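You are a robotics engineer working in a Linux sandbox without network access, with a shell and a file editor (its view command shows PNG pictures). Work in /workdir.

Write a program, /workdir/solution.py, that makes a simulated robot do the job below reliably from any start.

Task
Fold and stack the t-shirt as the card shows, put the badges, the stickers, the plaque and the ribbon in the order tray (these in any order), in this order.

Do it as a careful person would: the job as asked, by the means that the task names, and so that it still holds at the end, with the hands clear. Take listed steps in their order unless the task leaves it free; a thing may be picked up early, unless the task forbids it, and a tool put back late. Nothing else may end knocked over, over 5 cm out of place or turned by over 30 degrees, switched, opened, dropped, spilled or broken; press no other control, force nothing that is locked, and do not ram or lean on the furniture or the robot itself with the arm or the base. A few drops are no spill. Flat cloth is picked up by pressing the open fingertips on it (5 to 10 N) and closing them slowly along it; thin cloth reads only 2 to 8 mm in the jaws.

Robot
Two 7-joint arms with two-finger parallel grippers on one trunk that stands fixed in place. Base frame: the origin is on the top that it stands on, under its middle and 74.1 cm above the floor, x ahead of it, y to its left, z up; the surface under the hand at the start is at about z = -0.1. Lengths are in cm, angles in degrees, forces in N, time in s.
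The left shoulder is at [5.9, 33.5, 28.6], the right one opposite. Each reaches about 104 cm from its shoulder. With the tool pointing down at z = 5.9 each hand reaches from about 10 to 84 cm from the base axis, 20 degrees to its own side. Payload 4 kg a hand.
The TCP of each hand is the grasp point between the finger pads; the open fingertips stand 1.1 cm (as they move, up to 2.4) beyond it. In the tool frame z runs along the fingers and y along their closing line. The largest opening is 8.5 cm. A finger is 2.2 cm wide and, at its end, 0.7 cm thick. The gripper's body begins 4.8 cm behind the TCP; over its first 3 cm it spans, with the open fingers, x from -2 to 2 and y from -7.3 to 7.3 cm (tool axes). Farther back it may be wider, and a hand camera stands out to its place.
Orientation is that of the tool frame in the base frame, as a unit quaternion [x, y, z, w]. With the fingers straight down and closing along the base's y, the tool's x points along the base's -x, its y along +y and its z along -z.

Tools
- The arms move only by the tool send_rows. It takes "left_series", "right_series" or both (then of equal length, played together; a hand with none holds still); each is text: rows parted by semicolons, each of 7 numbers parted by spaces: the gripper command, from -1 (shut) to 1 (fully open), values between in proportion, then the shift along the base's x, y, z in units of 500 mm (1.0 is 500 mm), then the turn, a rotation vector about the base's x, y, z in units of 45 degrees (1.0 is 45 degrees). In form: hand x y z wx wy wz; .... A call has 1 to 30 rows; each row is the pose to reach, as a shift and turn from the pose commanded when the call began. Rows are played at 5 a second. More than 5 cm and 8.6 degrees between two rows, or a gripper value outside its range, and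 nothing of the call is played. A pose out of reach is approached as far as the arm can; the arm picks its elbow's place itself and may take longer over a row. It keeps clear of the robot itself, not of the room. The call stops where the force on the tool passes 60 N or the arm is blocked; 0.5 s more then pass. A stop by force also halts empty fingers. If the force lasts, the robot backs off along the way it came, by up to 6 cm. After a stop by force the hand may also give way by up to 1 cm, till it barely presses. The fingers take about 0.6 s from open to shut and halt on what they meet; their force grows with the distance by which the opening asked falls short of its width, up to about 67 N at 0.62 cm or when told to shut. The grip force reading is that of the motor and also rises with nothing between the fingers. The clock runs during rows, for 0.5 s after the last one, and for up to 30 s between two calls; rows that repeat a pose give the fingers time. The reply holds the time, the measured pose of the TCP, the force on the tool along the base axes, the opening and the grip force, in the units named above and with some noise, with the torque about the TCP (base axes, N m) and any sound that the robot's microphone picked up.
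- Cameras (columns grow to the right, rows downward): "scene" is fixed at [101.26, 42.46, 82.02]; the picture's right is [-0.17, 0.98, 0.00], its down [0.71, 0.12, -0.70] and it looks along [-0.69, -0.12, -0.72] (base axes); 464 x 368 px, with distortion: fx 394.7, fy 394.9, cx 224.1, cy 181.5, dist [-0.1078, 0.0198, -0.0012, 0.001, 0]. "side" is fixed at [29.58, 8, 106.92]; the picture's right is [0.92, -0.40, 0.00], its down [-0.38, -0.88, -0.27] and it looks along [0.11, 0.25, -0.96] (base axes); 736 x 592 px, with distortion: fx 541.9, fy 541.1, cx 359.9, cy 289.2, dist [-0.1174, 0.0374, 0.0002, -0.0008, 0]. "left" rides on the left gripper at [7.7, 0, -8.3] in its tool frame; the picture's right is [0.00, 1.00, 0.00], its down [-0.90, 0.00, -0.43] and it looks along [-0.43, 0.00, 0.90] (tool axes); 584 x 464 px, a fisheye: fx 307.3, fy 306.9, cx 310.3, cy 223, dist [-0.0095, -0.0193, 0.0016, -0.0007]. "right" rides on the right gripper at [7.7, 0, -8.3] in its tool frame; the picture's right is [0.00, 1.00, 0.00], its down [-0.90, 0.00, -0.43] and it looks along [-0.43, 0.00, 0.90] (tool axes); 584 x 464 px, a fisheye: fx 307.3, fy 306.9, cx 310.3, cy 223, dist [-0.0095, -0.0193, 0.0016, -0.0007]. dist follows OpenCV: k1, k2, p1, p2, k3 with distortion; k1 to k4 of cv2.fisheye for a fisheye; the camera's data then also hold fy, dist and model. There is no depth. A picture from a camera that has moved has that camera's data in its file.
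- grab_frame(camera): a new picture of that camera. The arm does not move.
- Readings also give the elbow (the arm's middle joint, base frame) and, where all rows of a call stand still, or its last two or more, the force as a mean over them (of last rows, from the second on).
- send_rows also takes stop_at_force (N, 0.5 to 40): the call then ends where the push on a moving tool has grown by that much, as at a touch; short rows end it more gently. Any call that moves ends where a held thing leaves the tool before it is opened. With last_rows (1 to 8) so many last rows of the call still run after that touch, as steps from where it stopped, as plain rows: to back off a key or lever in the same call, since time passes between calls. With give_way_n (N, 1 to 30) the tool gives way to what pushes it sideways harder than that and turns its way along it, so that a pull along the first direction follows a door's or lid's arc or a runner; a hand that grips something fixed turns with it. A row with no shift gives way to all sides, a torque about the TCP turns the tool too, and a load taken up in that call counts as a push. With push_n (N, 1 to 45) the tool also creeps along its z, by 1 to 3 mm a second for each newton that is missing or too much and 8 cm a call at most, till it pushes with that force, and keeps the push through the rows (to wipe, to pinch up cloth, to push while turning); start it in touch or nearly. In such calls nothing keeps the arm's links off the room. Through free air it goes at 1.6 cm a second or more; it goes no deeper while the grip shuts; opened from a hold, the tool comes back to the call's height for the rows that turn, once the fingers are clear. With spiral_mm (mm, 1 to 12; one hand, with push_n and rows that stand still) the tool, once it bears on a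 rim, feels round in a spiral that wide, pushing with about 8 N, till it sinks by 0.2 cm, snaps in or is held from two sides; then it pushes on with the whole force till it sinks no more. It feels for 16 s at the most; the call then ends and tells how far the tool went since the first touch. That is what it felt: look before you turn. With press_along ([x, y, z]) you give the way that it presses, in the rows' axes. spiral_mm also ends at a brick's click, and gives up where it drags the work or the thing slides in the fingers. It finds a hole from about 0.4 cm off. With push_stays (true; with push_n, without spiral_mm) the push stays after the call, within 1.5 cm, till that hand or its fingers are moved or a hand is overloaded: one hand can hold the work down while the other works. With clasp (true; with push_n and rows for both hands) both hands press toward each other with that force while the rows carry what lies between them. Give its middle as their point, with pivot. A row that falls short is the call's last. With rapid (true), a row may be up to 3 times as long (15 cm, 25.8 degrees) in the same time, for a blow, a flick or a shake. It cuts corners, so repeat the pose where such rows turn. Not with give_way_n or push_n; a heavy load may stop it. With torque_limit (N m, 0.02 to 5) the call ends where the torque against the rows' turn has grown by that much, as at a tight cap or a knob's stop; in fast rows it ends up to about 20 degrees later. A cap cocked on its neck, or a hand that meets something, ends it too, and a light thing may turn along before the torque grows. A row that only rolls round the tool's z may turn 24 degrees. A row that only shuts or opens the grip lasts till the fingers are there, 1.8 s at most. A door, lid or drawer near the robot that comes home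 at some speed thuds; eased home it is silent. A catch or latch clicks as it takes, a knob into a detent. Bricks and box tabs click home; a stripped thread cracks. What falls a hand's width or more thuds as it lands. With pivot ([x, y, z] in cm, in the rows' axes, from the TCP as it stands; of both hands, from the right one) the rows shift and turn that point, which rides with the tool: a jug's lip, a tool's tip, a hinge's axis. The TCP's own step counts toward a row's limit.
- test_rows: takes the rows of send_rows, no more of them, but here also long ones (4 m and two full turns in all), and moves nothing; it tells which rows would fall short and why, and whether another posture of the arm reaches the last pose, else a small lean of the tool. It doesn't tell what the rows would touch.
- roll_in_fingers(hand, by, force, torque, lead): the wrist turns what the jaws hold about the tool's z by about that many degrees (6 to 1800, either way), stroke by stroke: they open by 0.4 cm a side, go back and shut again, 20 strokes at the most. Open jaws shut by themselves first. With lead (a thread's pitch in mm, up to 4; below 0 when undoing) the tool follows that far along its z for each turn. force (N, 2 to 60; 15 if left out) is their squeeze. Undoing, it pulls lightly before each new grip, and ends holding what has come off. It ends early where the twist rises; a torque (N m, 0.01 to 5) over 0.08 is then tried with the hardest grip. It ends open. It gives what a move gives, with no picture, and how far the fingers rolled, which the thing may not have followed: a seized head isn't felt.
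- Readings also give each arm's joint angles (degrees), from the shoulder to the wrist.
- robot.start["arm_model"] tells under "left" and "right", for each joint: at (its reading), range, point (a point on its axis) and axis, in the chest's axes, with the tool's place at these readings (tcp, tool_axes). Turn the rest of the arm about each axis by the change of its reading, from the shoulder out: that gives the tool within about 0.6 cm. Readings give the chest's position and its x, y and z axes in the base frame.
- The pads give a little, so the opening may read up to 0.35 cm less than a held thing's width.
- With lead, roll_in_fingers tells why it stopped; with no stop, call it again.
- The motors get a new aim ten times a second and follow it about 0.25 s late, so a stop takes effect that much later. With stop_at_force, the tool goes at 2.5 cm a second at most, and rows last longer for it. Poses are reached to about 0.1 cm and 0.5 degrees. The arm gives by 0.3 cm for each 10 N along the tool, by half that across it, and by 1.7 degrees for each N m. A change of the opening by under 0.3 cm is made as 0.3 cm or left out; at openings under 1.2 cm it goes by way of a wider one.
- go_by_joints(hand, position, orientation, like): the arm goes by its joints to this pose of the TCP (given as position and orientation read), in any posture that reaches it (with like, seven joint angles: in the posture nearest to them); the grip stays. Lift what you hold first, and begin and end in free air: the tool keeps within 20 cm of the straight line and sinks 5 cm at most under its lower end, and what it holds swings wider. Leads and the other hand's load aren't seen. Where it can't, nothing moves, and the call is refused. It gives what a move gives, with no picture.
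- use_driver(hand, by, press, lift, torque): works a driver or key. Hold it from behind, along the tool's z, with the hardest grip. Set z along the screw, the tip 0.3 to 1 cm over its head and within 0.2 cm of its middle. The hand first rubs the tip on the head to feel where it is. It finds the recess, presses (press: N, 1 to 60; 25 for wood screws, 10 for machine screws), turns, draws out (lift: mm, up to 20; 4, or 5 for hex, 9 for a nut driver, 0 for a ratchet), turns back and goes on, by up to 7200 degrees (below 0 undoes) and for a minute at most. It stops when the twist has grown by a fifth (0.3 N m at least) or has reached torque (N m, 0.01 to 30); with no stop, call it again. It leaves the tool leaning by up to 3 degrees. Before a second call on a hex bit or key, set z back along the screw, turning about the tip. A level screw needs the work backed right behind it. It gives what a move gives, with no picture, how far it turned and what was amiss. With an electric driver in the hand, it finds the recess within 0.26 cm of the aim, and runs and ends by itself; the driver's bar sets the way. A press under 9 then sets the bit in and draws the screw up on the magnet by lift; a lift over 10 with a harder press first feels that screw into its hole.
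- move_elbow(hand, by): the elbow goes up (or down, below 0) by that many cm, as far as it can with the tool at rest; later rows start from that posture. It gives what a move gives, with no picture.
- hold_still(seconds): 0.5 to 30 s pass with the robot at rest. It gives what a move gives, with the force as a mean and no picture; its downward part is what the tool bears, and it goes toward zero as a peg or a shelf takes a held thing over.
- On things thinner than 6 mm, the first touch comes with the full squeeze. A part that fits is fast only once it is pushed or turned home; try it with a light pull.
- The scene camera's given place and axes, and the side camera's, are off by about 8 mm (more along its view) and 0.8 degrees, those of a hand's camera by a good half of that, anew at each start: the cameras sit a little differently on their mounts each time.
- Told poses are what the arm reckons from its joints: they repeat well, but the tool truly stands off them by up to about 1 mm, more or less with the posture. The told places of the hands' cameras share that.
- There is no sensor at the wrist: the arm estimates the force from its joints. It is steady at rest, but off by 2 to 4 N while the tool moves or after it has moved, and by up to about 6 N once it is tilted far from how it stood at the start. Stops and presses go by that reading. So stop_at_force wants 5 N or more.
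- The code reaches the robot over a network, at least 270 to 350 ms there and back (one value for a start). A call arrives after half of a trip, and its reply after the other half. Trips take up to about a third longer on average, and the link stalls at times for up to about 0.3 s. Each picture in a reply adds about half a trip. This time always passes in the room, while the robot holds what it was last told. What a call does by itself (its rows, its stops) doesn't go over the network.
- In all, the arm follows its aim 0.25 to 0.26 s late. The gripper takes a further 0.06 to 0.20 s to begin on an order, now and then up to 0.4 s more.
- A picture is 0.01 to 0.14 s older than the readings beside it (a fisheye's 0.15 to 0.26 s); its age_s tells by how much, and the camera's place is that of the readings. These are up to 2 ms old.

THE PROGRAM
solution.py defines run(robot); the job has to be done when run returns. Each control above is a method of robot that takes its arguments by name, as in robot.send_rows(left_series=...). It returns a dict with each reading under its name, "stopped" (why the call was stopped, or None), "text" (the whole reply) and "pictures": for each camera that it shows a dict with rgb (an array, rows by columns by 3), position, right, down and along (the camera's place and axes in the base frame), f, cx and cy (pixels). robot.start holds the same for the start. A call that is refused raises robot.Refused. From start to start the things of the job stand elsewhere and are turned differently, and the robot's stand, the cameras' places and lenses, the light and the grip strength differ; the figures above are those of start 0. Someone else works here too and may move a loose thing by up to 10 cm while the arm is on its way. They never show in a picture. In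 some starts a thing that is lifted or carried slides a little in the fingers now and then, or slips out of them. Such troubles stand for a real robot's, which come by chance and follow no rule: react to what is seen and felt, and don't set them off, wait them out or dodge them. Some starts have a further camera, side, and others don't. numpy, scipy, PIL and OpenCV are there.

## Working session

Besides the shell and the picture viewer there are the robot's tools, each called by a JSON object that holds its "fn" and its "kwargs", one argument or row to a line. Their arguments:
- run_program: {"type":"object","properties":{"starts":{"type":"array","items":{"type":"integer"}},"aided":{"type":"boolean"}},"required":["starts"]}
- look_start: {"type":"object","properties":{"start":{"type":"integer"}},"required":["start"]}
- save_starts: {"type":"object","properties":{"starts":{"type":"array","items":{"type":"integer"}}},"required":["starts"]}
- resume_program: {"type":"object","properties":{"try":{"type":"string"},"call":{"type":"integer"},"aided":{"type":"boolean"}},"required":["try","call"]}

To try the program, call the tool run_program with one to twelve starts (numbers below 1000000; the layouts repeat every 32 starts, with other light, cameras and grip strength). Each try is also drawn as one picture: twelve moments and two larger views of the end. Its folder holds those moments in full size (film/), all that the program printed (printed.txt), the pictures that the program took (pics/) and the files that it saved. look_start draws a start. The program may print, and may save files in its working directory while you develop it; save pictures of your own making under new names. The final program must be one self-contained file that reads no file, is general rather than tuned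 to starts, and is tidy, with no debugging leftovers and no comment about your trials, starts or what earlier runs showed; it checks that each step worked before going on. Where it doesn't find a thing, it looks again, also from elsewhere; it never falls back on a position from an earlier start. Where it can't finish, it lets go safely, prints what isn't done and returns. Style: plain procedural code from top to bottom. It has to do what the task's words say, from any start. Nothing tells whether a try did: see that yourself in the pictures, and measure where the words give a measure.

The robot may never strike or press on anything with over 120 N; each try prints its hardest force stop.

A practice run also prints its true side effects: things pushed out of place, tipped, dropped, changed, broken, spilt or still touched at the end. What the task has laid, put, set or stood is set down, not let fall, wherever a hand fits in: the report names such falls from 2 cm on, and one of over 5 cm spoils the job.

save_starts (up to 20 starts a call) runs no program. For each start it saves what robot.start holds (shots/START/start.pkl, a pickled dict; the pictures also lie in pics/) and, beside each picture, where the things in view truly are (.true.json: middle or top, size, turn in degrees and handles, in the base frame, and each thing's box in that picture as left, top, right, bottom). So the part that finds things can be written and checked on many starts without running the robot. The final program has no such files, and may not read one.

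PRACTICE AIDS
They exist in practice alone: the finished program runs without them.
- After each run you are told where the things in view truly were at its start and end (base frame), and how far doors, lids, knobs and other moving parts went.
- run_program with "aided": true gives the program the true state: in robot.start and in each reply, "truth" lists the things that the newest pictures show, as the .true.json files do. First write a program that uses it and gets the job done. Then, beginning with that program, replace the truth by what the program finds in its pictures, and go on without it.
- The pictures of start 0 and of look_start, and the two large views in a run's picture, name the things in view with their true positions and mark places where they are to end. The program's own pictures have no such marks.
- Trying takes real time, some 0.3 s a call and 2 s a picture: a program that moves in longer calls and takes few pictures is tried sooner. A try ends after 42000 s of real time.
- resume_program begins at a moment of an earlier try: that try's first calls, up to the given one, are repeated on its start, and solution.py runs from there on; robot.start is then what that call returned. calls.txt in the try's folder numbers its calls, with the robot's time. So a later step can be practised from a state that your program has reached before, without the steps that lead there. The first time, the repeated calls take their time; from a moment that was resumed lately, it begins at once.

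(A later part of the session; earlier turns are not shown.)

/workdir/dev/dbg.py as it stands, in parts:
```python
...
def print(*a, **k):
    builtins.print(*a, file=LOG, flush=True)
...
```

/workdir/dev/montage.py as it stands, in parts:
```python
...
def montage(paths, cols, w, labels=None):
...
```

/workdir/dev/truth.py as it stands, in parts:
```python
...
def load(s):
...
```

```bash
cd /workdir/dev; cat p1.py
```

```text
"""Folds the t-shirt, lays it on its pile and then puts the four small things into the order tray.

Lengths are in cm and angles in degrees, in the base frame. A pose is the 4 x 4 matrix of the tool's axes
at the point between the shut fingertips.
"""
import itertools

import cv2
import numpy as np
from scipy import ndimage, optimize
from scipy.spatial import cKDTree
from scipy.spatial.transform import Rotation

HANDS = ("left", "right")
UP = np.array([0.0, 0.0, 1.0])
TCP_TO_TIP = 2.4
FULLY_OPEN = 8.5
HOVER = 13.0

# Balls (x, y, z, radius) that cover a hand, in the tool's axes, and the radii of all balls of an arm.
HAND_BALLS = np.array([
    [0, 0, -2.8, 1.7], [0, 3.2, -7.5, 2.7], [0, -3.2, -7.5, 2.7], [0, 0, -12, 4.4], [0, 0, -17.5, 4.2],
    [0, 0, -22.5, 4.2], [0, 0, -27.5, 4.3], [8.3, 0, -11, 2.8], [-4.2, 0, -10.5, 2.4],
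    [5.2, 2.2, -18, 3.0], [5.2, -2.2, -18, 3.0]])
RADII = np.r_[4.9, 4.9, 4.9, 5.3, 5.3, 4.8, 4.5, 4.3, 4.6, 4.6, HAND_BALLS[:, 3]]
MARGIN = 4.0
LIMIT_MARGINS = np.array([20, 12, 20, 12, 20, 10, 18])

arms = {}
now = {"joints": {}, "pose": {}, "opening": {}}
room = {}


class Trouble(Exception):
    """A step did not go as planned."""


def unit(v):
    return v / np.linalg.norm(v, axis=-1, keepdims=True)


def heading(v):
    return np.degrees(np.arctan2(v[..., 1], v[..., 0]))


def toward(angle):
    angle = np.radians(angle)
    return np.stack([np.cos(angle), np.sin(angle), 0 * angle], -1)


def wrap(angle):
    return (angle + 180) % 360 - 180


def other(hand):
    return "left" if hand == "right" else "right"


def right_of(direction):
    return np.cross(direction, UP)


def on_table(point, height=0.0):
    return point * [1, 1, 0] + UP * (room["table"] + height)


def pose_from(axes, place):
    return np.r_[np.c_[axes, place], [[0, 0, 0, 1]]]


# ---------------------------------------------------------------- the arms and what is in their way

def spheres(centres, radius, margin=MARGIN):
    """Obstacles are rows of x, y, z, radius and the gap that an arm should keep from them."""
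    centres = np.asarray(centres, float)
    sizes = [np.broadcast_to(size, centres.shape[:-1])[..., None] for size in (radius, margin)]
    return np.concatenate([centres] + sizes, -1)


def half_space(point, normal, margin=MARGIN):
    return spheres([point - 1e5 * normal], 1e5, margin)


def read_arms(start):
    chest, turn = np.array(start["chest position"]), np.array(start["chest axes"])
    fixed = [spheres([[0, 0, 3], [0, 0, 8]], 5.5), spheres(np.linspace([0, 0, 9], [-22, 0, 92], 22), 2.6)]
    for hand in HANDS:
        model = start["arm_model"][hand]
        points, axes = chest + model["point"] @ turn, unit(model["axis"] @ turn)
        twists = np.zeros((7, 4, 4))
        twists[:, :3, :3] = np.cross(np.eye(3), axes[:, None])
        twists[:, :3, 3] = np.cross(points, axes)
        tool_axes = Rotation.from_matrix((model["tool_axes"] @ turn).T).as_matrix()
        tip = chest + model["tcp"] @ turn + TCP_TO_TIP * tool_axes[:, 2]
        shoulder, elbow, wrist = points[1::2]
        balls = np.r_[shoulder + np.outer([0.38, 0.58, 0.78], elbow - shoulder), elbow + np.outer([-2.3, 2.3], axes[3]),
                      elbow + np.outer([0.27, 0.52, 0.77], wrist - elbow), wrist + np.outer([-1.7, 1.7], axes[5]),
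                      tip + HAND_BALLS[:, :3] @ tool_axes.T]
        foot = points[0] * [1, 1, 0]
        fixed += [spheres(foot + np.outer([2, 7, 12, 17, 22], UP), 4.9), spheres([foot + UP * shoulder[2]], 7.0)]
        arms[hand] = {"at": np.array(model["at"]), "range": np.array(model["range"]).T, "twists": twists, "foot": foot,
                      "sense": np.sign(axes[0, 2]), "tool": pose_from(tool_axes, tip), "balls": np.c_[balls, np.ones(len(balls))],
                      "links": np.r_[1, 2, 2, 2, 2, 3, 3, 4, 4, 4, [6] * len(HAND_BALLS)]}
    room.update(table=0.0, obstacles={"robot": np.concatenate(fixed)})


def forward(hand, joints):
    """Poses and ball centres for an array (..., 7) of joint angles."""
    arm = arms[hand]
    angles = np.radians(joints - arm["at"])[..., None, None]
    links = np.eye(4) + np.sin(angles) * arm["twists"] + (1 - np.cos(angles)) * (arm["twists"] @ arm["twists"])
    for k in range(1, 7):
        links[..., k, :, :] = links[..., k - 1, :, :] @ links[..., k, :, :]
    return links[..., 6, :, :] @ arm["tool"], np.einsum("...bij,bj->...bi", links[..., arm["links"], :3, :], arm["balls"])


def nearest(balls, others=None, floor=0.0):
    """The obstacle that each ball comes nearest to: the room, the table raised by floor, or the other arm's balls."""
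    around = np.concatenate(list(room["obstacles"].values()) + [half_space(on_table(UP, floor), UP, 1.0)])
    around = np.broadcast_to(around, balls.shape[:-2] + around.shape)
    if others is not None:
        around = np.concatenate([around, spheres(np.broadcast_to(others, balls.shape), RADII)], -2)
    centres = np.swapaxes(around[..., :3], -1, -2)
    distance = np.sqrt(np.abs((balls ** 2).sum(-1)[..., None] + (centres ** 2).sum(-2)[..., None, :] - 2 * balls @ centres))
    leeway = (distance - RADII[:, None] - around[..., None, :, 3]) / around[..., None, :, 4]
    return np.take_along_axis(around, leeway.argmin(-1)[..., None], -2)


def closeness(balls, near):
    """For each ball: 0 with the wished gap to its obstacle or more, 1 where they touch."""
    return np.maximum(1 - (np.linalg.norm(balls - near[..., :3], axis=-1) - RADII - near[..., 3]) / near[..., 4], 0)


def tightness(hand, joints, other_joints, floor=0.0):
    balls = forward(hand, joints)[1]
    return closeness(balls, nearest(balls, forward(other(hand), other_joints)[1], floor)).max(-1)


# ---------------------------------------------------------------- planning strokes

def station(tip, closing, lean=0 * UP, twist=40, tilt=35, level=False):
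    """A row of a track: the fingertips' place, the heading of the jaws' closing line, the way that the wrist should
    lean (a vector, in degrees), how many degrees each may easily be off, and whether both tips must be equally high."""
    return np.r_[tip, closing, lean[:2], 57 / twist, 57 / tilt, 30 * level]


def fill_in(tracks):
    """Adds stations to tracks of equal length until they lie close. Also returns the indices of the given ones."""
    tracks = np.array(tracks)
    change = np.diff(tracks, axis=1)
    steps = np.maximum(np.linalg.norm(change[..., :3], axis=-1) / 14, np.linalg.norm(change[..., 3:6], axis=-1) / 35)
    marks = np.r_[0, np.cumsum(np.floor(steps.max(0)) + 1)].astype(int)
    blend = np.array([np.interp(np.arange(marks[-1] + 1), marks, row) for row in np.eye(len(marks))])
    return blend.T @ tracks, marks


def wished_axes(track):
    """The tool's x and z axes that a track asks for."""
    flat = track.reshape(-1, track.shape[-1])
    lean = Rotation.from_rotvec(np.c_[-flat[:, 5], flat[:, 4], 0 * flat[:, 0]], degrees=True)
    return [lean.apply(axis).reshape(track.shape[:-1] + (3,)) for axis in (toward(flat[:, 3] + 90), -UP)]


def first_guesses(hand, track):
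    """Pairs of a track, with the jaws either way round, and rough joint angles, for each winding of the wrist."""
    bearing = np.degrees(np.unwrap(np.radians(heading(track[:, :3] - arms[hand]["foot"]))))
    guesses = []
    for half_turns in range(-5, 6):
        turned = track + 180 * half_turns * np.eye(9)[3]
        roll = turned[:, 3] + 90 - bearing
        if abs(roll.max() + roll.min()) / 2 < 165:
            joints = np.tile([0.0, 25, 0, 95, 0, 55, 0], (len(track), 1))
            joints[:, [0, 6]] = arms[hand]["sense"] * np.c_[bearing, roll]
            guesses.append((turned, joints))
    return guesses


def improve(hand, track, joints, others, stride):
    """One Gauss-Newton step on joint angles (tries, stations, 7). Returns them and each try's cost before the step.
    From station to station the joints change as little as they can, because that is how the arm follows rows."""
    nudged = joints + 0.01 * np.eye(8, 7, -1)[:, None, None]
    poses, balls = forward(hand, nudged)
    poses = poses[..., :3, :]
    x, z = wished_axes(track)
    low, high = arms[hand]["range"]
    misfit = np.concatenate([
        4 * (poses[..., 3] - track[..., :3]), (poses[..., 0] - x) * track[..., 6:7], (poses[..., 2] - z) * track[..., 7:8],
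        poses[..., 2, 1:2] * track[..., 8:], 5 * closeness(balls, nearest(balls[0], others)) ** 1.5,
        5 * np.maximum(1 - np.minimum(nudged - low, high - nudged) / LIMIT_MARGINS, 0) ** 1.5,
        nudged[..., [2, 4]] / 120, np.maximum(1 - nudged[..., 5:6] / 15, 0)], -1)
    slopes = np.moveaxis(misfit[1:] - misfit[0], 0, -2) / 0.01
    motion = np.moveaxis((poses[1:] - poses[0]) * [30, 30, 30, 1], 0, 2).reshape(joints.shape + (12,))
    swivel = np.linalg.eigh(motion @ np.swapaxes(motion, -1, -2))[1][..., 0]
    swivel = unit(swivel[:, 1:] + swivel[:, :-1] * np.sign((swivel[:, 1:] * swivel[:, :-1]).sum(-1))[..., None])
    springs = np.eye(7) / 70 ** 2 + swivel[..., None] * swivel[..., None, :] / 2 ** 2
    tries, count = joints.shape[:2]
    steps, chain = np.diff(joints, axis=1), np.diff(np.eye(count), axis=0)
    pulls = (springs @ steps[..., None])[..., 0]
    stiffness = np.einsum("kmn,tkij->tminj", chain[:, :, None] * chain[:, None], springs, optimize=True)
    for k in range(count):
        stiffness[:, k, :, k] += slopes[:, k] @ np.swapaxes(slopes[:, k], -1, -2) + np.eye(7) * 0.02 / stride
    gradient = (slopes @ misfit[0][..., None])[..., 0] + chain.T @ pulls
    change = np.linalg.solve(stiffness.reshape(tries, 7 * count, -1), gradient.reshape(tries, -1, 1)).reshape(joints.shape)
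    cost = (misfit[0] ** 2).sum(-1)
    cost[:, 1:] += (pulls * steps).sum(-1)
    return joints - change / np.maximum(np.abs(change).max(-1, keepdims=True) / stride, 1), cost.max(1)


def plan(tracks, hands=HANDS):
    """Plans a stroke along one track, or along two at once, with whichever hands suit best.
    Returns its cost and, for each hand, which track it takes, its joint angles and its poses."""
    tracks, marks = fill_in(tracks)
    alone = {}
    for hand in hands:
        guesses = [(k,) + guess for k, track in enumerate(tracks) for guess in first_guesses(hand, track)]
        index, turned, joints = (np.array(column) for column in zip(*guesses))
        for stride in np.geomspace(30, 4, 12):
            joints, cost = improve(hand, turned, joints, None, stride)
        alone[hand] = [(hand,) + option for option in zip(cost, index, turned, joints)]
    if len(tracks) == 1:
        teams = [(option,) for hand in hands for option in alone[hand]]
        extra = [np.abs(team[0][4][0] - now["joints"][team[0][0]]).max() / 400 for team in teams]
    else:
        teams = [(a, b) for a in alone["left"] for b in alone["right"] if a[2] != b[2]]
        extra = [4 * (tightness("left", a[4], b[4]) ** 2).mean() for a, b in teams]
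    order = np.argsort([sum(option[1] for option in team) + more for team, more in zip(teams, extra)])
    teams = [teams[k] for k in order[:3 if len(tracks) == 2 else 1]]
    members = {options[0][0]: options for options in zip(*teams)}
    turned, joints = ({h: np.array([option[k] for option in members[h]]) for h in members} for k in (3, 4))
    cost = {}
    for stride in np.geomspace(12, 0.5, 8 * len(tracks)):
        for h in members:
            others = forward(other(h), joints[other(h)])[1] if len(tracks) == 2 else None
            joints[h], cost[h] = improve(h, turned[h], joints[h], others, stride)
    best = np.argmin(sum(cost.values()))
    stroke = {"cost": max(c[best] for c in cost.values()), "marks": marks, "index": {}, "joints": {}, "poses": {}}
    for h in members:
        poses = forward(h, joints[h][best])[0]
        poses[:, :3, 3] = turned[h][best, :, :3]
        stroke["index"][h], stroke["joints"][h], stroke["poses"][h] = int(members[h][best][2]), joints[h][best], poses
    return stroke


# ---------------------------------------------------------------- moving

def measured_pose(hand):
    axes = Rotation.from_quat(now["reply"][hand + "_orientation"]).as_matrix()
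    return pose_from(axes, now["reply"][hand + "_position"] + TCP_TO_TIP * axes[:, 2])


def turn_between(a, b):
    return Rotation.from_matrix(b[..., :3, :3] @ a[:3, :3].T).as_rotvec(degrees=True)


def shifted(pose, by):
    return pose_from(pose[:3, :3], pose[:3, 3] + by)


def take_in(reply, aims):
    """Notes a reply and the poses that are now commanded. Returns whether the hands reached their aims."""
    now["reply"] = reply
    arrived = not reply.get("stopped")
    for hand in HANDS:
        now["joints"][hand] = np.array(reply[hand + "_joint angles"], float)
        pose = measured_pose(hand)
        aim = aims.get(hand, now["pose"].get(hand, pose))
        off = max(np.linalg.norm(pose[:3, 3] - aim[:3, 3]), np.linalg.norm(turn_between(pose, aim)) / 3)
        now["pose"][hand] = aim if off < 0.9 and not reply.get("stopped") else pose
        arrived = arrived and off < 2
    return arrived


def move(robot, ways, pace=4.6, **options):
    """Takes one or both hands through equally long lists of (pose, opening), at most pace cm a row."""
    tcp = lambda poses: poses[..., :3, 3] - TCP_TO_TIP * poses[..., :3, 2]
    rows = {h: [(now["pose"][h], now["opening"][h])] for h in ways}
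    legs = list(zip(*ways.values()))
    for ends, most in zip(legs, np.broadcast_to(pace, len(legs))):
        starts = [rows[h][-1] for h in ways]
        steps = 1 + int(max(max(np.linalg.norm(tcp(b[0]) - tcp(a[0])) / most, np.linalg.norm(turn_between(a[0], b[0])) / 7.9)
                            for a, b in zip(starts, ends)))
        for h, (a, was), (b, opening) in zip(ways, starts, ends):
            for share in np.arange(1, steps + 1) / steps:
                axes = Rotation.from_rotvec(share * turn_between(a, b), degrees=True).as_matrix() @ a[:3, :3]
                rows[h].append((pose_from(axes, a[:3, 3] + share * (b - a)[:3, 3]), was + share * (opening - was)))
    for first in range(1, len(rows[next(iter(ways))]), 30):
        series, aims = {}, {}
        for h in ways:
            poses, openings = (np.array(column) for column in zip(*rows[h][first:first + 30]))
            table = np.c_[np.clip(2 * openings / FULLY_OPEN - 1, -1, 1), (tcp(poses) - tcp(now["pose"][h])) / 50,
                          turn_between(now["pose"][h], poses) / 45]
            series[h + "_series"] = ";".join(" ".join(f"{value:.5f}" for value in row) for row in table)
            aims[h], now["opening"][h] = poses[-1], openings[-1]
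        if not take_in(robot.send_rows(**series, **options), aims):
            if now["reply"]["stopped"] and "stop_at_force" in options:
                return
            raise Trouble(now["reply"]["stopped"] or "an arm fell short of its aim")


def find_route(hand, start, goal, other_joints):
    """Corners of a free way through the joint angles, well above the table. None where there is none."""
    dice, count, floor = np.random.default_rng(0), 250, HOVER - 1.5
    shares = (dice.uniform(-0.3, 1.3, (count, 1)) + 0.4 * dice.normal(size=(count, 7))).clip(0, 1)
    stray = dice.normal(size=(count, 7)) * dice.uniform(size=(count, 1)) * [30, 25, 15, 25, 15, 25, 30]
    low, high = arms[hand]["range"]
    nodes = np.r_[[start, goal], np.clip(start + shares * (goal - start) + stray, low + 10, high - 10)]
    tight = tightness(hand, nodes, other_joints, floor)
    if tight[1] > 0.9:
        return None
    keep = (tight < 0.2) | (np.arange(len(nodes)) < 2)
    nodes, allowed = nodes[keep], np.maximum(tight[keep] + 0.1, 0.3)
    length = np.linalg.norm(nodes[:, None] - nodes, axis=-1) + 20
    rest = np.where(np.arange(len(nodes)) == 1, -1e4, length[1])
    reached, parent = np.r_[0, np.full(len(nodes) - 1, np.inf)], {}
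    for batch in [1, 20, 20] + [80] * 10:
        score = np.where(np.isinf(reached), reached[:, None] + length + rest, np.inf)
        picks = np.argsort(score, axis=None)[:batch]
        i, j = np.unravel_index(picks[np.isfinite(score.flat[picks])], score.shape)
        if not len(i):
            break
        for a, b, worst in zip(i, j, tightness(hand, np.linspace(nodes[i], nodes[j], 20), other_joints, floor).max(0)):
            if worst < max(allowed[a], allowed[b]) and reached[a] + length[a, b] < reached[b]:
                reached[b], parent[b] = reached[a] + length[a, b], a
        length[i, j] = np.inf
        if 1 in parent:
            route = [1]
            while parent[route[0]]:
                route.insert(0, parent[route[0]])
            return nodes[route]
    return None


def go(robot, hand, joints, splits=2):
    """Takes an arm straight through its joint angles, in halves where the robot declines the whole way."""
    pose = forward(hand, joints)[0]
    try:
        reply = robot.go_by_joints(hand=hand, position=(pose[:3, 3] - TCP_TO_TIP * pose[:3, 2]).tolist(),
                                   orientation=Rotation.from_matrix(pose[:3, :3]).as_quat().tolist(), like=joints.tolist())
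    except robot.Refused as refusal:
        if not splits:
            raise Trouble(str(refusal))
        for part in ((now["joints"][hand] + joints) / 2, joints):
            go(robot, hand, part, splits - 1)
        return
    if not take_in(reply, {hand: pose}):
        raise Trouble(reply["stopped"] or "an arm fell short of its aim")


def parking(hand, busy, away_from):
    """Joint angles at which an arm is clear of the other arm's (busy) and out of the view down on a place."""
    here = now["joints"][hand]
    bent = [(-12, 128, 64), (5, 112, 63), (-8, 100, 88), (22, 92, 66), (-25, 100, 100)]
    options = np.array([here] + [[turn, a, 0, b, 0, c, roll] for turn in range(-130, 131, 13) for a, b, c in bent
                                 for roll in (np.clip(here[6], -120, 120), 0)])
    balls, others = forward(hand, options)[1], forward(other(hand), busy)[1]
    apart = (np.linalg.norm(balls[:, :, None] - others.reshape(-1, 3), axis=-1) - RADII[:, None] - np.tile(RADII, len(busy))).min((1, 2))
    tight = closeness(balls, nearest(balls, None, HOVER - 1.5) * [1, 1, 1, 1, 2]).max(1)
    over = np.linalg.norm((balls - away_from)[:, 8:, :2], axis=-1).min(1)
    cost = 100 * tight ** 2 + 5 * np.maximum(8 - apart, 0) + np.maximum(32 - over, 0) + np.abs(options - here).max(1) / 20
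    return options[np.argmin(cost)]


def travel(robot, goals):
    """Takes empty hands through free air to their goals (joint angles), one after the other."""
    goals = [(h, joints) for h, joints in goals.items() if np.abs(joints - now["joints"][h]).max() > 0.5]
    orders = list(itertools.permutations(goals))
    if len(goals) == 2:
        orders += [(None,) + order for order in orders]
    for order in orders:
        at, legs = dict(now["joints"]), []
        for step in order:
            if step is None:
                first, goal = order[1]
                step = other(first), parking(other(first), np.linspace(at[first], goal, 6), forward(first, goal)[0][:3, 3])
            route = find_route(step[0], at[step[0]], step[1], at[other(step[0])])
            if route is None:
                break
            at[step[0]] = step[1]
            legs += [(step[0], corner) for corner in route]
        else:
            for hand, corner in legs:
                go(robot, hand, corner)
            return
    raise Trouble("there is no free way for the arms")


def get_ready(robot, stroke, keep_in_view=None):
    """Brings the hands to where a stroke begins; a hand that has no part in it moves out of the way."""
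    if stroke["cost"] > 25:
        raise Trouble("the arms cannot reach there")
    goals = {h: joints[0] for h, joints in stroke["joints"].items()}
    if len(goals) == 1:
        (hand, joints), = stroke["joints"].items()
        place = stroke["poses"][hand][0, :3, 3] if keep_in_view is None else keep_in_view
        goals = {other(hand): parking(other(hand), joints, place), **goals}
    travel(robot, goals)
```

```bash
cd /workdir/dev; cat dbg.py e8.py fake.py dry.py cam.py mk.sh truth.py
```

```text
import re, os, time, builtins, pickle
NUM = int(re.findall(r'start(\d+)', os.getcwd())[-1]) if 'start' in os.getcwd() else 0
LOG = open('log.txt', 'w'); T0 = time.time()
np.set_printoptions(precision=1, suppress=True, linewidth=170)
def print(*a, **k):
    builtins.print(*a, file=LOG, flush=True)
def show(tag=''):
    r = now['reply']
    print(f"[{time.time()-T0:.0f}s t={r['time']}] {tag}", *[f"{h[0]}: {measured_pose(h)[:3, 3]} Fz{r[h+'_ft_force'][2]} w{r[h+'_width']}" for h in HANDS], r.get('stopped') or '')
def tee(r):
    for t in r.get('truth', []):
        if t['name'] == 'green t-shirt': return t
_go = go
def go(robot, hand, joints, splits=2):
    t, q = now['reply']['time'], now['joints'][hand]
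    _go(robot, hand, joints, splits)
    e = np.abs(now['joints'][hand] - joints).max()
    if VERBOSE or e > 6 or splits < 2: print('     go', hand, splits, 'by %.0f in %.1f s, off %.1f' % (np.abs(joints - q).max(), now['reply']['time'] - t, e))
VERBOSE = False
def run(robot):
    global VERBOSE
    VERBOSE = True
    try: run2(robot)
    except Trouble as e: show('TROUBLE ' + str(e))
def run2(robot):
    read_arms(robot.start); take_in(robot.start, {}); now['opening'] = {h: FULLY_OPEN for h in HANDS}
    D = {'start': robot.start}
    def snap(h, tag):
        r = robot.grab_frame(camera=h); p = r['pictures'][h]; p['hand'] = h; p['truth'] = r.get('truth'); p['pose'] = measured_pose(h)
        D.setdefault(tag, []).append(p); pickle.dump(D, open('data.pkl', 'wb')); show(tag)
    middle = np.mean([now['pose'][h][:3, 3] for h in HANDS], 0)
    strokes = {}
    for h, s in zip(HANDS, (1, -1)):
        spot = np.array([30, middle[1] + 19 * s, 36]); b = heading(spot - arms[h]['foot'])
        sg = np.sign(now['joints'][h][6]) * arms[h]['sense']
        strokes[h] = plan([[station(spot, b - 90 + sg * r, np.array(l)) for r, l in zip((135, 45, -45, -135), ((0, 0), (-14, 0), (0, 0), (-8, -10 * s)))]], [h])
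        print(h, spot, strokes[h]['cost'])
    travel(robot, {h: strokes[h]['joints'][h][0] for h in HANDS})
    for h in HANDS:
        st = strokes[h]; snap(h, 'survey')
        for a, b in zip(st['marks'], st['marks'][1:]):
            move(robot, {h: [(p, FULLY_OPEN) for p in st['poses'][h][a + 1:b + 1]]}); snap(h, 'survey')
            print('    drift', now['joints'][h] - st['joints'][h][b])
    T = {}
    for p in D['survey']: T.update({t['name']: t for t in p['truth'] if 'centre' in t})
    t = T['folded green t-shirt']; c = np.array(t['corners']); P = on_table(np.array(t['centre']))
    L = [np.linalg.norm(c[i] - c[(i + 1) % 4]) for i in range(4)]; i = int(np.argmin(L)); v = unit(P - on_table((c[i] + c[(i + 1) % 4]) / 2))
    C = on_table(np.array(T['green t-shirt']['centre']))
    room['obstacles']['wall'] = half_space(C + 33 * v, -v)
    def look(place, tag, closing, twist):
        st = plan([[station(place, closing, twist=twist, tilt=15)]]); get_ready(robot, st); snap(list(st['joints'])[0], tag)
    u = right_of(v)
    for s in (-1, 1): look(C + UP * 27 + u * s * 9 - v * 4, 'heap', heading(u), 200)
    look(P + UP * 25, 'pile', heading(u), 200)
    I = np.mean([T[n]['centre'] for n in ('badges', 'stickers', 'plaque', 'ribbon')], 0)
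    look(on_table(I, 25), 'items', heading(u), 200)
    for n in ('badges', 'stickers', 'plaque', 'ribbon'): look(on_table(np.array(T[n]['centre']), HOVER), n, heading(u), 200)
    look(on_table(np.array(T['order tray']['centre']), 22) - v * 5 + u * 5, 'tray', heading(u), 200)
import sys, numpy as np
from truth import load
from scipy.spatial.transform import Rotation as R
class Fake:
    """Kinematic stand-in with min-norm IK."""
    class Refused(Exception): pass
    def __init__(s, n, g, truth=None):
        d, T = load(n); s.start = d; s.r = dict(d); d['truth'] = list(T.values()); s.truth = truth; s.n = 0; s.g = g; s.worst = 0
    def set(s, h, q):
        M = s.g['forward'](h, q)[0]
        s.r[h + '_joint angles'] = q.tolist(); s.r[h + '_position'] = M[:3, 3] - 2.4 * M[:3, 2]; s.r[h + '_orientation'] = R.from_matrix(M[:3, :3]).as_quat()
    def ik(s, h, q, p, rot):
        lo, hi = s.g['arms'][h]['range']
        for i in range(12):
            M = s.g['forward'](h, q + .01 * np.eye(8, 7, -1))[0]
            e = np.c_[(p - M[:, :3, 3] + 2.4 * M[:, :3, 2]) / 100, (rot * R.from_matrix(M[:, :3, :3]).inv()).as_rotvec()]
            if np.abs(e[0]).max() < 2e-4: return q, True
            J = (e[0] - e[1:]).T / np.radians(.01)
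            q = np.clip(q + np.degrees(J.T @ np.linalg.solve(J @ J.T + 1e-4 * np.eye(6), e[0])), lo, hi)
        return q, np.abs(e[0]).max() < 3e-3
    def send_rows(s, **k):
        s.r = dict(s.r, stopped=None); Q2 = {}
        for h in ('left', 'right'):
            q = np.array(s.r[h + '_joint angles']); Q2[h] = q[None]
            if h + '_series' in k:
                a = np.array([r.split() for r in k[h + '_series'].split(';')], float); assert len(a) <= 30
                P = np.r_[np.zeros((1, 3)), a[:, 1:4] * 50]; Q = R.from_rotvec(np.r_[np.zeros((1, 3)), a[:, 4:] * 45], degrees=True)
                assert np.linalg.norm(np.diff(P, axis=0), axis=1).max() < 5, 'step'
                assert np.degrees((Q[1:] * Q[:-1].inv()).magnitude()).max() < 8.6, 'turn'
                p0, r0 = np.array(s.r[h + '_position']), R.from_quat(s.r[h + '_orientation']); qs = []; ok = True
                for i in range(1, len(P)):
                    if 'stop_at_force' in k and (p0 + P[i])[2] < 2.4: ok = False; s.r['stopped'] = 'touch'
                    if ok: q, ok = s.ik(h, q, p0 + P[i], Q[i] * r0)
                    qs.append(q)
                s.set(h, q); Q2[h] = np.array(qs)
                s.r[h + '_width'] = max(.4, round((a[-1, 0] + 1) * 4.25, 2))
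        l, r = np.broadcast_arrays(Q2['left'], Q2['right'])
        s.worst = max(s.worst, s.g['tightness']('left', l, r).max(), s.g['tightness']('right', r, l).max())
        s.r['time'] = round(s.r['time'] + len(a) * .2 + .8, 1)
        return s.r
    def go_by_joints(s, hand, position, orientation, like):
        s.r = dict(s.r, stopped=None); s.r['time'] = round(s.r['time'] + .9 + np.abs(np.array(like) - s.r[hand + '_joint angles']).max() / 40, 1); s.set(hand, np.array(like)); return s.r
    def grab_frame(s, camera):
        return dict(s.start, truth=s.truth(s) if s.truth else s.start['truth'])
import runpy,sys,time
sys.path.insert(0,'/workdir/dev')
from fake import *
g=runpy.run_path('/workdir/solution.py'); f=Fake(int(sys.argv[1]),g)
g['run'](f); print(sys.argv[1],'worst %.2f'%f.worst,open('log.txt').read().splitlines()[-1][:100])
import numpy as np, cv2, json
def project(p, P):
    P=np.asarray(P,float); d=P-np.asarray(p['position'])
    x=d@np.asarray(p['right']); y=d@np.asarray(p['down']); z=d@np.asarray(p['along'])
    k=p['dist']
    if p['model']=='fisheye':
        r=np.hypot(x,y); th=np.arctan2(r,z); t2=th*th
        s=th*(1+t2*(k[0]+t2*(k[1]+t2*(k[2]+t2*k[3]))))/np.maximum(r,1e-9)
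        u=x*s; v=y*s; ok=th<1.15
    else:
        zz=np.maximum(z,1e-6); a=x/zz; b=y/zz; r2=a*a+b*b
        g=1+r2*(k[0]+r2*(k[1]+r2*k[4]))
        u=a*g+2*k[2]*a*b+k[3]*(r2+2*a*a); v=b*g+k[2]*(r2+2*b*b)+2*k[3]*a*b; ok=(z>1)&(r2<1.2)
    u=p['f']*u+p['cx']; v=p['fy']*v+p['cy']
    return np.where(ok,u,-1e4),np.where(ok,v,-1e4)
def ortho(p,x0,x1,y0,y1,res,z=0):
    # image: up = +x, left = +y
    xs=np.arange(x1,x0,-res); ys=np.arange(y1,y0,-res)
    X,Y=np.meshgrid(xs,ys,indexing='ij')
    u,v=project(p,np.stack([X,Y,np.full_like(X,z)],-1))
    return cv2.remap(p['rgb'],u.astype(np.float32),v.astype(np.float32),cv2.INTER_LINEAR)
def loadpic(path):
    p=json.load(open(path[:-4]+'.json')); p['rgb']=cv2.imread(path)[...,::-1].copy(); return p
def grid(im,x0,x1,y0,y1,res,step=10):
    im=np.ascontiguousarray(im)
    for x in range(int(np.ceil(x0/step))*step,int(x1)+1,step):
        r=int((x1-x)/res); cv2.putText(im,str(x),(0,r),0,.35,(255,255,0),1)
        for y in range(int(np.ceil(y0/step))*step,int(y1)+1,step):
            c=int((y1-y)/res); cv2.circle(im,(c,r),1,(255,255,0),-1)
    for y in range(int(np.ceil(y0/step))*step,int(y1)+1,step):
        c=int((y1-y)/res); cv2.putText(im,str(y),(c-8,im.shape[0]-3),0,.35,(255,255,0),1)
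    return im
#!/bin/bash
cd /workdir/dev; cat "$@" > ../solution.py; python3 -m py_compile ../solution.py
import json,glob,pickle,numpy as np
def load(s):
    d=pickle.load(open(f'/workdir/shots/{s}/start.pkl','rb'))
    T={}
    for f in glob.glob(f'/workdir/shots/{s}/pics/*.true.json'):
        for t in json.load(open(f))['things']:
            k=t['name']
            if 'centre' in t:
                if k.startswith('folded'): k='pileT' if t['centre'][2]>1.9 else 'pileB'
                T[k]=t
            else: T[k+'_top']=t
    return d,T
S=[s for s in range(32) if s not in (17,22)]
```

```bash
cd /workdir; for d in runs/011_start*; do b=$(basename $d); mkdir -p data/$b; cp $d/data.pkl $d/log.txt data/$b/; done; ls -la data/011_start1 runs/011_start1; cat runs/011_start18/log.txt; cat dev/old/e6.py; cat dev/t1.py
```

```text
data/011_start1:
total 16124
drwxr-xr-x  2 agent agent     4096 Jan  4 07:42 .
drwxr-xr-x 26 agent agent     4096 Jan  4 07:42 ..
-rw-r--r--  1 agent agent 16495013 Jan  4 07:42 data.pkl
-rw-r--r--  1 agent agent     2347 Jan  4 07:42 log.txt

runs/011_start1:
total 17316
drwxr-xr-x  4 agent agent     4096 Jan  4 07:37 .
drwxr-xr-x 59 agent agent     4096 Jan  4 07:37 ..
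-rw-r--r--  1 agent agent      764 Jan  1  1970 calls.txt
-rw-r--r--  1 agent agent 16495013 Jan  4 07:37 data.pkl
drwxr-xr-x  2 agent agent     4096 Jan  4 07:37 film
-rw-r--r--  1 agent agent  1179140 Jan  1  1970 film.png
-rw-r--r--  1 agent agent     2347 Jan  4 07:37 log.txt
drwxr-xr-x  2 agent agent     4096 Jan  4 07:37 pics
-rw-r--r--  1 agent agent      540 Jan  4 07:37 printed.txt
-rw-r--r--  1 agent agent    23424 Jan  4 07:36 solution.py
left [ 30.  -22.3  36. ] 0.38772906565017695
right [ 30.  -60.3  36. ] 0.20577631195396118
     go left 2 by 24 in 2.2 s, off 0.9
     go right 2 by 20 in 2.3 s, off 3.0
[5s t=4.5] survey l: [ 30.  -22.2  36. ] Fz-0.3 w8.52 r: [ 30.  -60.2  36. ] Fz-0.4 w8.52 
[8s t=8.1] survey l: [ 30.  -22.3  36. ] Fz-1.1 w8.52 r: [ 30.  -60.3  36. ] Fz-0.7 w8.52 
    drift [-0.9 -0.  -1.8  0.1  0.9 -0.1 -0.6]
[13s t=11.9] survey l: [ 30.  -22.3  36. ] Fz0.1 w8.52 r: [ 30.  -60.3  36. ] Fz-0.5 w8.52 
    drift [-0.9 -0.1 -2.6 -0.   1.6 -0.1 -1. ]
[16s t=15.5] survey l: [ 29.9 -22.3  36.1] Fz1.0 w8.52 r: [ 30.  -60.3  36. ] Fz-0.3 w8.52 
    drift [-0.3 -0.2 -1.1  0.   0.7 -0.1 -0.2]
[18s t=15.5] survey l: [ 29.9 -22.3  36.1] Fz1.0 w8.52 r: [ 30.  -60.3  36. ] Fz-0.3 w8.52 
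[21s t=19.8] survey l: [ 30.  -22.3  36. ] Fz0.8 w8.52 r: [ 30.  -60.3  36.1] Fz-0.4 w8.52 
    drift [ 4.3 -0.1  4.2  0.1  0.2  0.  -0.2]
[25s t=23.7] survey l: [ 30.  -22.3  36. ] Fz1.1 w8.52 r: [ 30.  -60.3  36. ] Fz-1.3 w8.52 
    drift [ 5.4 -0.2  5.8  0.3 -0.2 -0.   0.5]
[28s t=27.5] survey l: [ 30.  -22.3  36. ] Fz1.0 w8.52 r: [ 30.  -60.3  36. ] Fz-2.0 w8.52 
    drift [ 7.  -0.1  6.7  0.   0.3  0.1 -0.3]
     go left 2 by 50 in 4.1 s, off 0.2
[32s t=31.6] heap l: [ 22.5 -18.5  27. ] Fz-0.3 w8.52 r: [ 30.  -60.3  36. ] Fz-1.9 w8.52 
     go left 2 by 28 in 2.9 s, off 0.3
     go right 2 by 109 in 6.5 s, off 0.9
[39s t=41.0] heap l: [33.3 -2.2 21.5] Fz-2.3 w8.52 r: [ 22.5 -36.4  27. ] Fz-1.7 w8.52 
     go right 2 by 96 in 5.9 s, off 14.8
[44s t=46.9] pile l: [33.3 -2.2 21.5] Fz-2.3 w8.52 r: [  2.7 -61.3  25. ] Fz-0.7 w8.52 
     go right 2 by 42 in 3.7 s, off 2.3
[47s t=50.6] items l: [33.3 -2.2 21.5] Fz-2.4 w8.52 r: [ 26.  -61.3  25. ] Fz-0.8 w8.52 
     go right 2 by 24 in 2.9 s, off 0.7
[51s t=53.5] badges l: [33.3 -2.2 21.5] Fz-2.3 w8.52 r: [ 28.6 -56.6  13. ] Fz-2.9 w8.52 
     go right 2 by 12 in 2.2 s, off 3.4
[53s t=55.7] stickers l: [33.3 -2.2 21.5] Fz-2.2 w8.52 r: [ 20.1 -53.4  13. ] Fz-0.7 w8.52 
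     go right 2 by 30 in 3.0 s, off 1.2
[56s t=58.7] plaque l: [33.3 -2.2 21.5] Fz-2.3 w8.52 r: [ 27.  -70.5  13. ] Fz-2.0 w8.52 
     go right 2 by 8 in 1.9 s, off 0.8
[58s t=60.6] ribbon l: [33.3 -2.2 21.5] Fz-2.3 w8.52 r: [ 28.1 -64.5  13. ] Fz-0.6 w8.52 
     go right 2 by 24 in 2.8 s, off 0.3
[61s t=63.4] tray l: [33.3 -2.2 21.5] Fz-2.4 w8.52 r: [ 38.7 -65.8  22. ] Fz-2.0 w8.52 
O = np.zeros(3); CX, CY, CA = 38, 19, 126
def look(robot, c, tag, height=44):
    best = None
    for h in HANDS:
        for yaw in range(0, 360, 30):
            P = camera_poses(h, c - toward(yaw) * 2 + UP * height, c + toward(yaw) * 8, [yaw])
            cost = 10 * strain(h, P)[0][0] + np.linalg.norm((P[0] - now[h]) * [1, 1, 1, .4, .4, .4]) * .01
            if best is None or cost < best[0]: best = cost, h, P
    _, h, P = best
    travel(robot, {h: P[0], other(h): parking(other(h), P, c)}, FULLY_OPEN)
    return say(robot, tag, h)
def seat(pose):
    z = tool_axes(pose)[:, 0]
    return raised(pose, 1.0 * abs(z[2]))
def take(robot, plans, inward, w, lift=2.0, park=None):
    goals = {h: raised(p[0], 9) for h, p in plans.items()}
    if len(plans) == 1:
        h = list(plans)[0]
        goals[other(h)] = parking(other(h), np.r_[plans[h], [goals[h]]], plans[h][:, :3].mean(0)) if park is None else park
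    travel(robot, goals, w)
    ways = {}
    for h, p in plans.items():
        b = seat(p[0]); at = lambda s, dz: b + np.r_[-inward[h] * s * w / 2 + UP * dz, 0, 0, 0]
        dr = .5 * (w / 8) ** 2 if w > 5 else 0
        ways[h] = [(at(1, 1.3), w), (at(1, -.12 - dr), w), (at(1, -.15 - dr), w), (at(.72, -.15 - dr / 2), w * .72), (at(1.3 / w, -.12), 1.3), (at(0, -.09), 0), (at(0, -.05), 0), (at(0, 0), 0), (at(0, lift), 0)]
    move(robot, ways); show('taken')
    print('    elbows', [np.array(now['reply'][h + '_elbow']) - posture(h, now[h])[4][len(HAND_BALLS) + 3] for h in HANDS])
def let_go(robot, away, w=2.0):
    hs = list(away)
    at = lambda h, s, dz: now[h] + np.r_[away[h] * s + UP * dz, 0, 0, 0]
    move(robot, {h: [(at(h, .1, 0), w), (at(h, .5, 0), w), (at(h, 1, .1), w), (at(h, 3, 1.5), w), (at(h, 3, 11), w)] for h in hs}, pace=[4, 4, 4, 1.5, 4.5]); show('let go')
def arc(p0, p1, closing, lean, end=.7, high=.36):
    d = p1 - p0; L = np.linalg.norm(d)
    return [(p0, closing, O, True)] + [(p0 + d * s + UP * (end + L * high * z), closing, unit(d) * -lean * k, False) for s, z, k in [(.12, .55, 0), (.4, 1, .3), (.72, .8, .7), (.95, .25, 1), (1, 0, 1)]]
def fold(robot, tracks, w, tag):
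    if len(tracks) == 2: cost, plans, idx = plan_pair(tracks, 23)
    else:
        cost, plans = plan_single(tracks[0], 23); idx = {h: 0 for h in plans}
    print(tag, 'cost', round(cost, 1), idx)
    if cost > 12: raise Trouble('cost')
    inward = {h: unit((tracks[i][-1][0] - tracks[i][0][0]) * [1, 1, 0]) for h, i in idx.items()}
    take(robot, plans, inward, w, 1.0)
    move(robot, {h: [(seat(q), 0) for q in p[1:]] for h, p in plans.items()}, pace=3); show(tag + ' held')
    let_go(robot, inward)
def run(robot):
    try: run2(robot)
    except Trouble as e: show('TROUBLE ' + str(e))
def run2(robot):
    take_in(robot.start); now['opening'] = {h: FULLY_OPEN for h in HANDS}
    k = NUM // 32 % 12
    T = {t['name']: t for t in robot.start['truth'] if 'centre' in t}
    pile = max((t for t in robot.start['truth'] if t['name'].startswith('folded')), key=lambda t: t['centre'][2])
    z0 = room['table'] = T['badges']['foot_top_z'][0]
    room['card'] = (np.array([55.5, -19, 0]), unit([-1, -.08, 0]), 20); room['wall'] = (np.array([70, 0, 0]), np.array([-1, 0, 0]))
    flat = lambda p: np.array([p[0], p[1], z0])
    t = tee(robot.start); c = flat(t['centre']); A, B = flat(t['own_corners'][2]), flat(t['own_corners'][3])
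    def lay(starts, closings, hem, v, span, hang, drag, lean, TURN):
        side = np.cross(v, UP)
        tracks = []
        for p, cl, s in zip(starts, closings, (1, -1)):
            e = hem + side * s * span / 2
            tracks.append([(p, cl, O, True), (p + UP * 15, cl, O, False)] + [(e + v * x + UP * z, cl + TURN, v * lean * q, False) for x, z, q in [(hang * .3, hang + 6, 0), (-drag, hang + 4, 0), (-drag + 1, hang + .5, 0), (hang * .5, hang * .5 - drag * .3, .5), (hang - 1, 2, 1), (hang, .8, 1)]])
        return tracks
    ia, ib = unit(c - A), unit(c - B)
    tr = lay([B + ib * 2, A + ia * 2.5], [heading(ib), heading(ia)], np.array([45, 4, z0]), np.array([-1., 0, 0]), 36, 26.5, 3, 0, wrap(90 - heading(B - A)))
    cost, plans, idx = plan_pair(tr); print('lay1', cost, idx)
    if cost > 10: raise Trouble('cost')
    take(robot, plans, {h: (ib, ia)[i] for h, i in idx.items()}, 4)
    move(robot, {h: [(q, 0) for q in p[1:]] for h, p in plans.items()}, pace=4); show('laid')
    let_go(robot, {h: np.array([-.3, 0, 0]) for h in plans}, 3)
    t = look(robot, np.array([33, 4, z0]), 'lay1')
    H = sorted((flat(p) for p in t['own_corners'][:2]), key=lambda p: -p[1]); side = unit(H[0] - H[1]); v = np.cross(UP, side)
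    e = 2.0; w = 3.0
    drag = [3, 6][k // 6]; C = np.array([CX, CY, z0]); V = toward(CA)
    tr = lay([H[0] + v * e - side * 1.5, H[1] + v * e + side * 1.5], [heading(v)] * 2, C + V * 19, -V, 27, 38.5, drag, 15, wrap(heading(V) - heading(v)))
    tr = [tr[0][:2] + tr[1][2:], tr[1][:2] + tr[0][2:]]
    cost, plans, idx = plan_pair(tr); print('lay2', cost, idx)
    if cost > 10: raise Trouble('cost')
    take(robot, plans, {h: v for h in plans}, w)
    move(robot, {h: [(q, 0) for q in p[1:4]] for h, p in plans.items()}, pace=4.5); say(robot, 'hung')
    move(robot, {h: [(seat(q), 0) for q in p[4:]] for h, p in plans.items()}, pace=3.5); show('laid')
    let_go(robot, {h: -V * .5 for h in plans})
    t = look(robot, C, 'lay2')
    oc = [flat(p) for p in t['own_corners']]; hem = (oc[0] + oc[1]) / 2; v = V; u = np.cross(v, UP)
    L = (flat(t['neck']) - hem) @ v
    lean = [0, -30][k // 3 % 2]; e, w = [(2, 3), (1.4, 2.5)][k // 6]
    for s in (1, -1):
        hc = max(oc[:2], key=lambda p: s * p @ u); sl = max(oc[2:], key=lambda p: s * p @ u)
        tracks = []
        for p in (sl - s * u * (e + .5) - v * .3, hc - s * u * e + v * 1.6):
            tracks.append(arc(p, p - 2 * s * u * (s * (p - hem) @ u - 9.0), heading(u), lean))
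        for group in [[tracks], [tracks[:1], tracks[1:]], [tracks[1:], tracks[:1]]][k % 3]:
            fold(robot, group, w, 'side')
            t = look(robot, C, 'side', 40)
        oc = [flat(p) for p in t['own_corners']]
    if k % 4 == 3: fold(robot, [arc(hem + v * 2.2, hem + v * (L - 3), heading(v), lean, 1.3, .42)], 3.5, 'hem')
    else: fold(robot, [arc(hem + v * 2.2 + u * s * 7, hem + v * (L - 3) + u * s * 7, heading(v), lean, 1.3, .42) for s in (1, -1)], 3.5, 'hem')
    t = look(robot, C + v * 10, 'hem', 32)
    top = hem + v * ((flat(t['neck']) - hem) @ v)
    pc = np.array(pile['corners']); P = flat(pile['centre'])
    ends = sorted(pc, key=lambda p: p[0]); pv = unit(flat(ends[2] + ends[3] - ends[0] - ends[1]) * [1, 1, 0])
    e, w = [(3.5, 5), (5.5, 7.5)][k % 2]
    g = top - v * e; a = heading(v); b = heading(-pv)
    end = P + pv * (10 - e / 2 - .5)
    best = None
    for b2 in (a + (b - a) % 360, a + (b - a) % 360 - 360):
        st = [(g, a, O, True), (g - v * 6 + UP * 12, a, O, False), (g - v * 10 + UP * 26, a + (b2 - a) / 3, O, False), ((g + end) / 2 + UP * 26, a + (b2 - a) * 2 / 3, O, False), (end - pv * 18 + UP * 25, b2, -pv * 30, False), (end - pv * 18 + UP * 21.5, b2, -pv * 30, False), (end - pv * 6 + UP * 13.5, b2, O, False), (end - pv * 1 + UP * 6.5, b2, pv * 45, False), (end + UP * 5.2, b2, pv * 45, False)]
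        cost, p, _ = plan_stroke('right', st)[0]
        if best is None or cost < best[0]: best = cost, p
    print('transfer', best)
    if best[0] > 12: raise Trouble('cost')
    take(robot, {'right': best[1]}, {'right': -v}, w, park=np.array([35, 56, 30, 180, -25, 0.]))
    move(robot, {'right': [(q, 0) for q in best[1][1:3]]}, pace=4); say(robot, 'hung', 'left')
    move(robot, {'right': [(seat(q), 0) for q in best[1][3:]]}, pace=[4, 4, 3, 3, 3, 3]); say(robot, 'laid')
    let_go(robot, {'right': pv}, 3)
    look(robot, P, 'end', 32)
exec(open('p1.py').read())
from truth import *
import pickle,time
np.set_printoptions(precision=1,suppress=True,linewidth=200)
d,T=load(11); read_arms(d); take_in(d,{})
for h in HANDS:
    D=pickle.load(open(f'../data/ik_{h}.pkl','rb')); E=[]
    for tag,hh,r in D:
        now['reply']=r; p=measured_pose(h); q=forward(h,np.array(r[h+'_joint angles']))[0]
        E.append(np.r_[q[:3,3]-p[:3,3],turn_between(p,q)])
    print(h,np.mean(E,0),np.std(E,0))
for s in S:
    d,T=load(s); read_arms(d); take_in(d,{})
    t=T['pileT']; c=np.array(t['corners']); P=on_table(np.array(t['centre']))
    L=[np.linalg.norm(c[i]-c[(i+1)%4]) for i in range(4)]; i=int(np.argmin(L)); v=unit(P-on_table((c[i]+c[(i+1)%4])/2)); u=right_of(v)
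    tr=[[station(P+sg*u*7.5+v*x+UP*z,heading(v),v*l,40,50) for x,z,l in [(-10,28,0),(-10,23,0),(0,14,20),(9,5.5,45),(12,7,45),(12,17,45)]] for sg in (-1,1)]
    t0=time.time(); st=plan(tr); 
    print(s,'%.1f'%st['cost'],'%.2fs'%(time.time()-t0),st['index'],'lean',*[np.degrees(np.arccos(-st['poses'][h][st['marks'][[1,3]],2,2])) for h in HANDS],'tight %.2f'%max(tightness(h,st['joints'][h],st['joints'][other(h)]).max() for h in HANDS),st['joints']['left'][1])
```

```bash
cd /workdir/dev; cat view.py v1.py montage.py; ls ../data/009_start11/pics; ls ../shots/1 ../shots/1/pics; python3 -c "
from truth import *
d,T=load(1)
for k,v in T.items(): print(k,v)
print(d['pictures'].keys())
print([s for s in S if 'side' in load(s)[0]['pictures']])
"
```

```text
import sys,glob,re
from cam import *
from montage import montage
def pics(d,cam='*'):
    return sorted(glob.glob(f'{d}/pics/*_{cam}.png'))
def runs(n):
    return sorted(glob.glob(f'/workdir/runs/{n:03d}_*'),key=lambda d:int(re.findall(r'start(\d+)',d)[-1]))
def num(d): return re.findall(r'start(\d+)',d)[-1]
def top(path,B,z=0.3):
    return grid(ortho(loadpic(path),*B,z=z),*B)[...,::-1].copy()
from view import *
def handpics(d): return [p for p in pics(d) if re.search('left|right',p.split('/')[-1]) and '/000_' not in p]
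def rot(path,C,ang,half=27,res=.16,z=.4):
    p=loadpic(path); v=np.array([np.cos(np.radians(ang)),np.sin(np.radians(ang)),0]); u=np.cross(v,[0,0,1])
    a=np.arange(-half,half,res); P=np.array([C[0],C[1],z])+(-a)[:,None,None]*v+a[None,:,None]*u
    U,V=project(p,P); im=cv2.remap(p['rgb'],U.astype('f'),V.astype('f'),cv2.INTER_LINEAR)[...,::-1].copy()
    for s in (-9.25,9.25): cv2.line(im,(int((s+half)/res),0),(int((s+half)/res),8),(0,255,255),1); cv2.line(im,(int((s+half)/res),len(a)-8),(int((s+half)/res),len(a)),(0,255,255),1)
    return im
import sys, cv2, numpy as np
def montage(paths, cols, w, labels=None):
    ims=[]
    for i,p in enumerate(paths):
        im=cv2.imread(p) if isinstance(p,str) else p
        if im is None: im=np.zeros((int(w*.8),w,3),np.uint8)
        im=cv2.resize(im,(w,int(im.shape[0]*w/im.shape[1])),interpolation=cv2.INTER_AREA)
        cv2.putText(im,str(labels[i] if labels else i),(5,18),0,.6,(0,255,255),2)
        ims.append(im)
    h=max(i.shape[0] for i in ims)
    ims=[np.pad(i,((0,h-i.shape[0]),(0,0),(0,0))) for i in ims]
    while len(ims)%cols: ims.append(np.zeros_like(ims[0]))
    return np.vstack([np.hstack(ims[r:r+cols]) for r in range(0,len(ims),cols)])
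if __name__=='__main__':
    out=sys.argv[1]; cols=int(sys.argv[2]); w=int(sys.argv[3]); ps=sys.argv[4:]
    cv2.imwrite(out,montage(ps,cols,w,[p.split('/')[-1][:-4] for p in ps]))
000_left.json
000_left.png
000_right.json
000_right.png
000_scene.json
000_scene.png
000_side.json
000_side.png
010_right.json
010_right.png
016_scene.json
016_scene.png
022_right.json
022_right.png
030_right.json
030_right.png
039_left.json
039_left.png
048_right.json
048_right.png
054_left.json
054_left.png
../shots/1:
pics
start.pkl

../shots/1/pics:
000_left.json
000_left.png
000_left.true.json
000_right.json
000_right.png
000_right.true.json
000_scene.json
000_scene.png
000_scene.true.json
000_side.json
000_side.png
000_side.true.json
green t-shirt {'name': 'green t-shirt', 'centre': [29.1, -14.9, 3.2], 'corners': [[20.1, -21.8, 0.4], [41.8, -15.8, 0.8], [37.4, -7.9, 0.1], [17.1, -17.0, 0.3]], 'top_z': 11.1, 'own_corners': [[26.0, -22.2, 0.1], [28.5, -15.4, 0.1], [40.1, -14.8, 0.1], [19.8, -16.5, 0.1]], 'lies_open': 0.21, 'neck': [34.8, -8.4, 0.5], 'box': [155, -38, 293, 124]}
badges {'name': 'badges', 'centre': [42.7, -36.7, 1.5], 'size': [6.6, 4.3, 3.0], 'yaw': 37.0, 'tilt': 0, 'foot_top_z': [0.0, 3.0], 'box': [91, 108, 141, 162]}
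order tray_top {'name': 'order tray', 'top': [61.4, -33.7, 0.4], 'size': [22.3, 14.8], 'yaw': -43.0}
stickers {'name': 'stickers', 'centre': [48.5, -40.5, 1.7], 'size': [4.5, 4.2, 3.3], 'yaw': -39.0, 'tilt': 0, 'foot_top_z': [0.0, 3.3], 'box': [89, 153, 119, 185]}
plaque {'name': 'plaque', 'centre': [52.6, -46.8, 1.1], 'size': [6.3, 3.7, 2.1], 'yaw': 67.0, 'tilt': 0, 'foot_top_z': [0.0, 2.1], 'box': [72, 173, 102, 207]}
ribbon {'name': 'ribbon', 'centre': [59.6, -53.2, 1.3], 'size': [4.6, 4.6, 2.7], 'yaw': -172.0, 'tilt': 0, 'foot_top_z': [0.0, 2.7], 'box': [63, 212, 85, 237]}
pileT {'name': 'folded green t-shirt', 'centre': [33.5, -53.8, 3.0], 'corners': [[21.3, -58.8, 3.0], [32.3, -67.2, 3.0], [46.2, -52.4, 3.6], [31.5, -41.2, 3.7]], 'top_z': 4.1, 'box': [3, 12, 112, 175]}
pileB {'name': 'folded green t-shirt', 'centre': [33.3, -53.0, 1.0], 'corners': [[21.0, -57.3, 1.3], [31.6, -66.1, 1.2], [46.0, -52.2, 1.6], [31.9, -40.4, 1.7]], 'top_z': 2.0, 'box': [13, 11, 120, 170]}
order tray {'name': 'order tray', 'centre': [61.4, -33.7, 1.5], 'size': [22.9, 15.4, 3.1], 'yaw': -43.0, 'tilt': 0, 'foot_top_z': [0.0, 3.1], 'box': [98, 157, 212, 299]}
dict_keys(['scene', 'right', 'left', 'side'])
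[0, 1, 2, 3, 4, 5, 6, 7, 8, 9, 10, 11, 12, 13, 14, 15, 16, 18, 19, 20, 21, 23, 24, 25, 26, 27, 28, 29, 30, 31]
```

```bash
cd /workdir/dev; python3 -c "
import pickle,cv2
from montage import montage
D=pickle.load(open('../data/011_start1/data.pkl','rb'))
ims=[D['start']['pictures'][c]['rgb'][...,::-1].copy() for c in ('scene','side','left','right')]+[p['rgb'][...,::-1].copy() for p in D['survey']]
cv2.imwrite('a.png',montage(ims,4,440))
print(D.keys())
ims=[];L=[]
for k in D:
    if k not in('start','survey'):
        for p in D[k]: ims.append(p['rgb'][...,::-1].copy()); L.append(k)
cv2.imwrite('b.png',montage(ims,4,440,L))
"
```

```text
dict_keys(['start', 'survey', 'heap', 'pile', 'items', 'badges', 'stickers', 'plaque', 'ribbon'])
```

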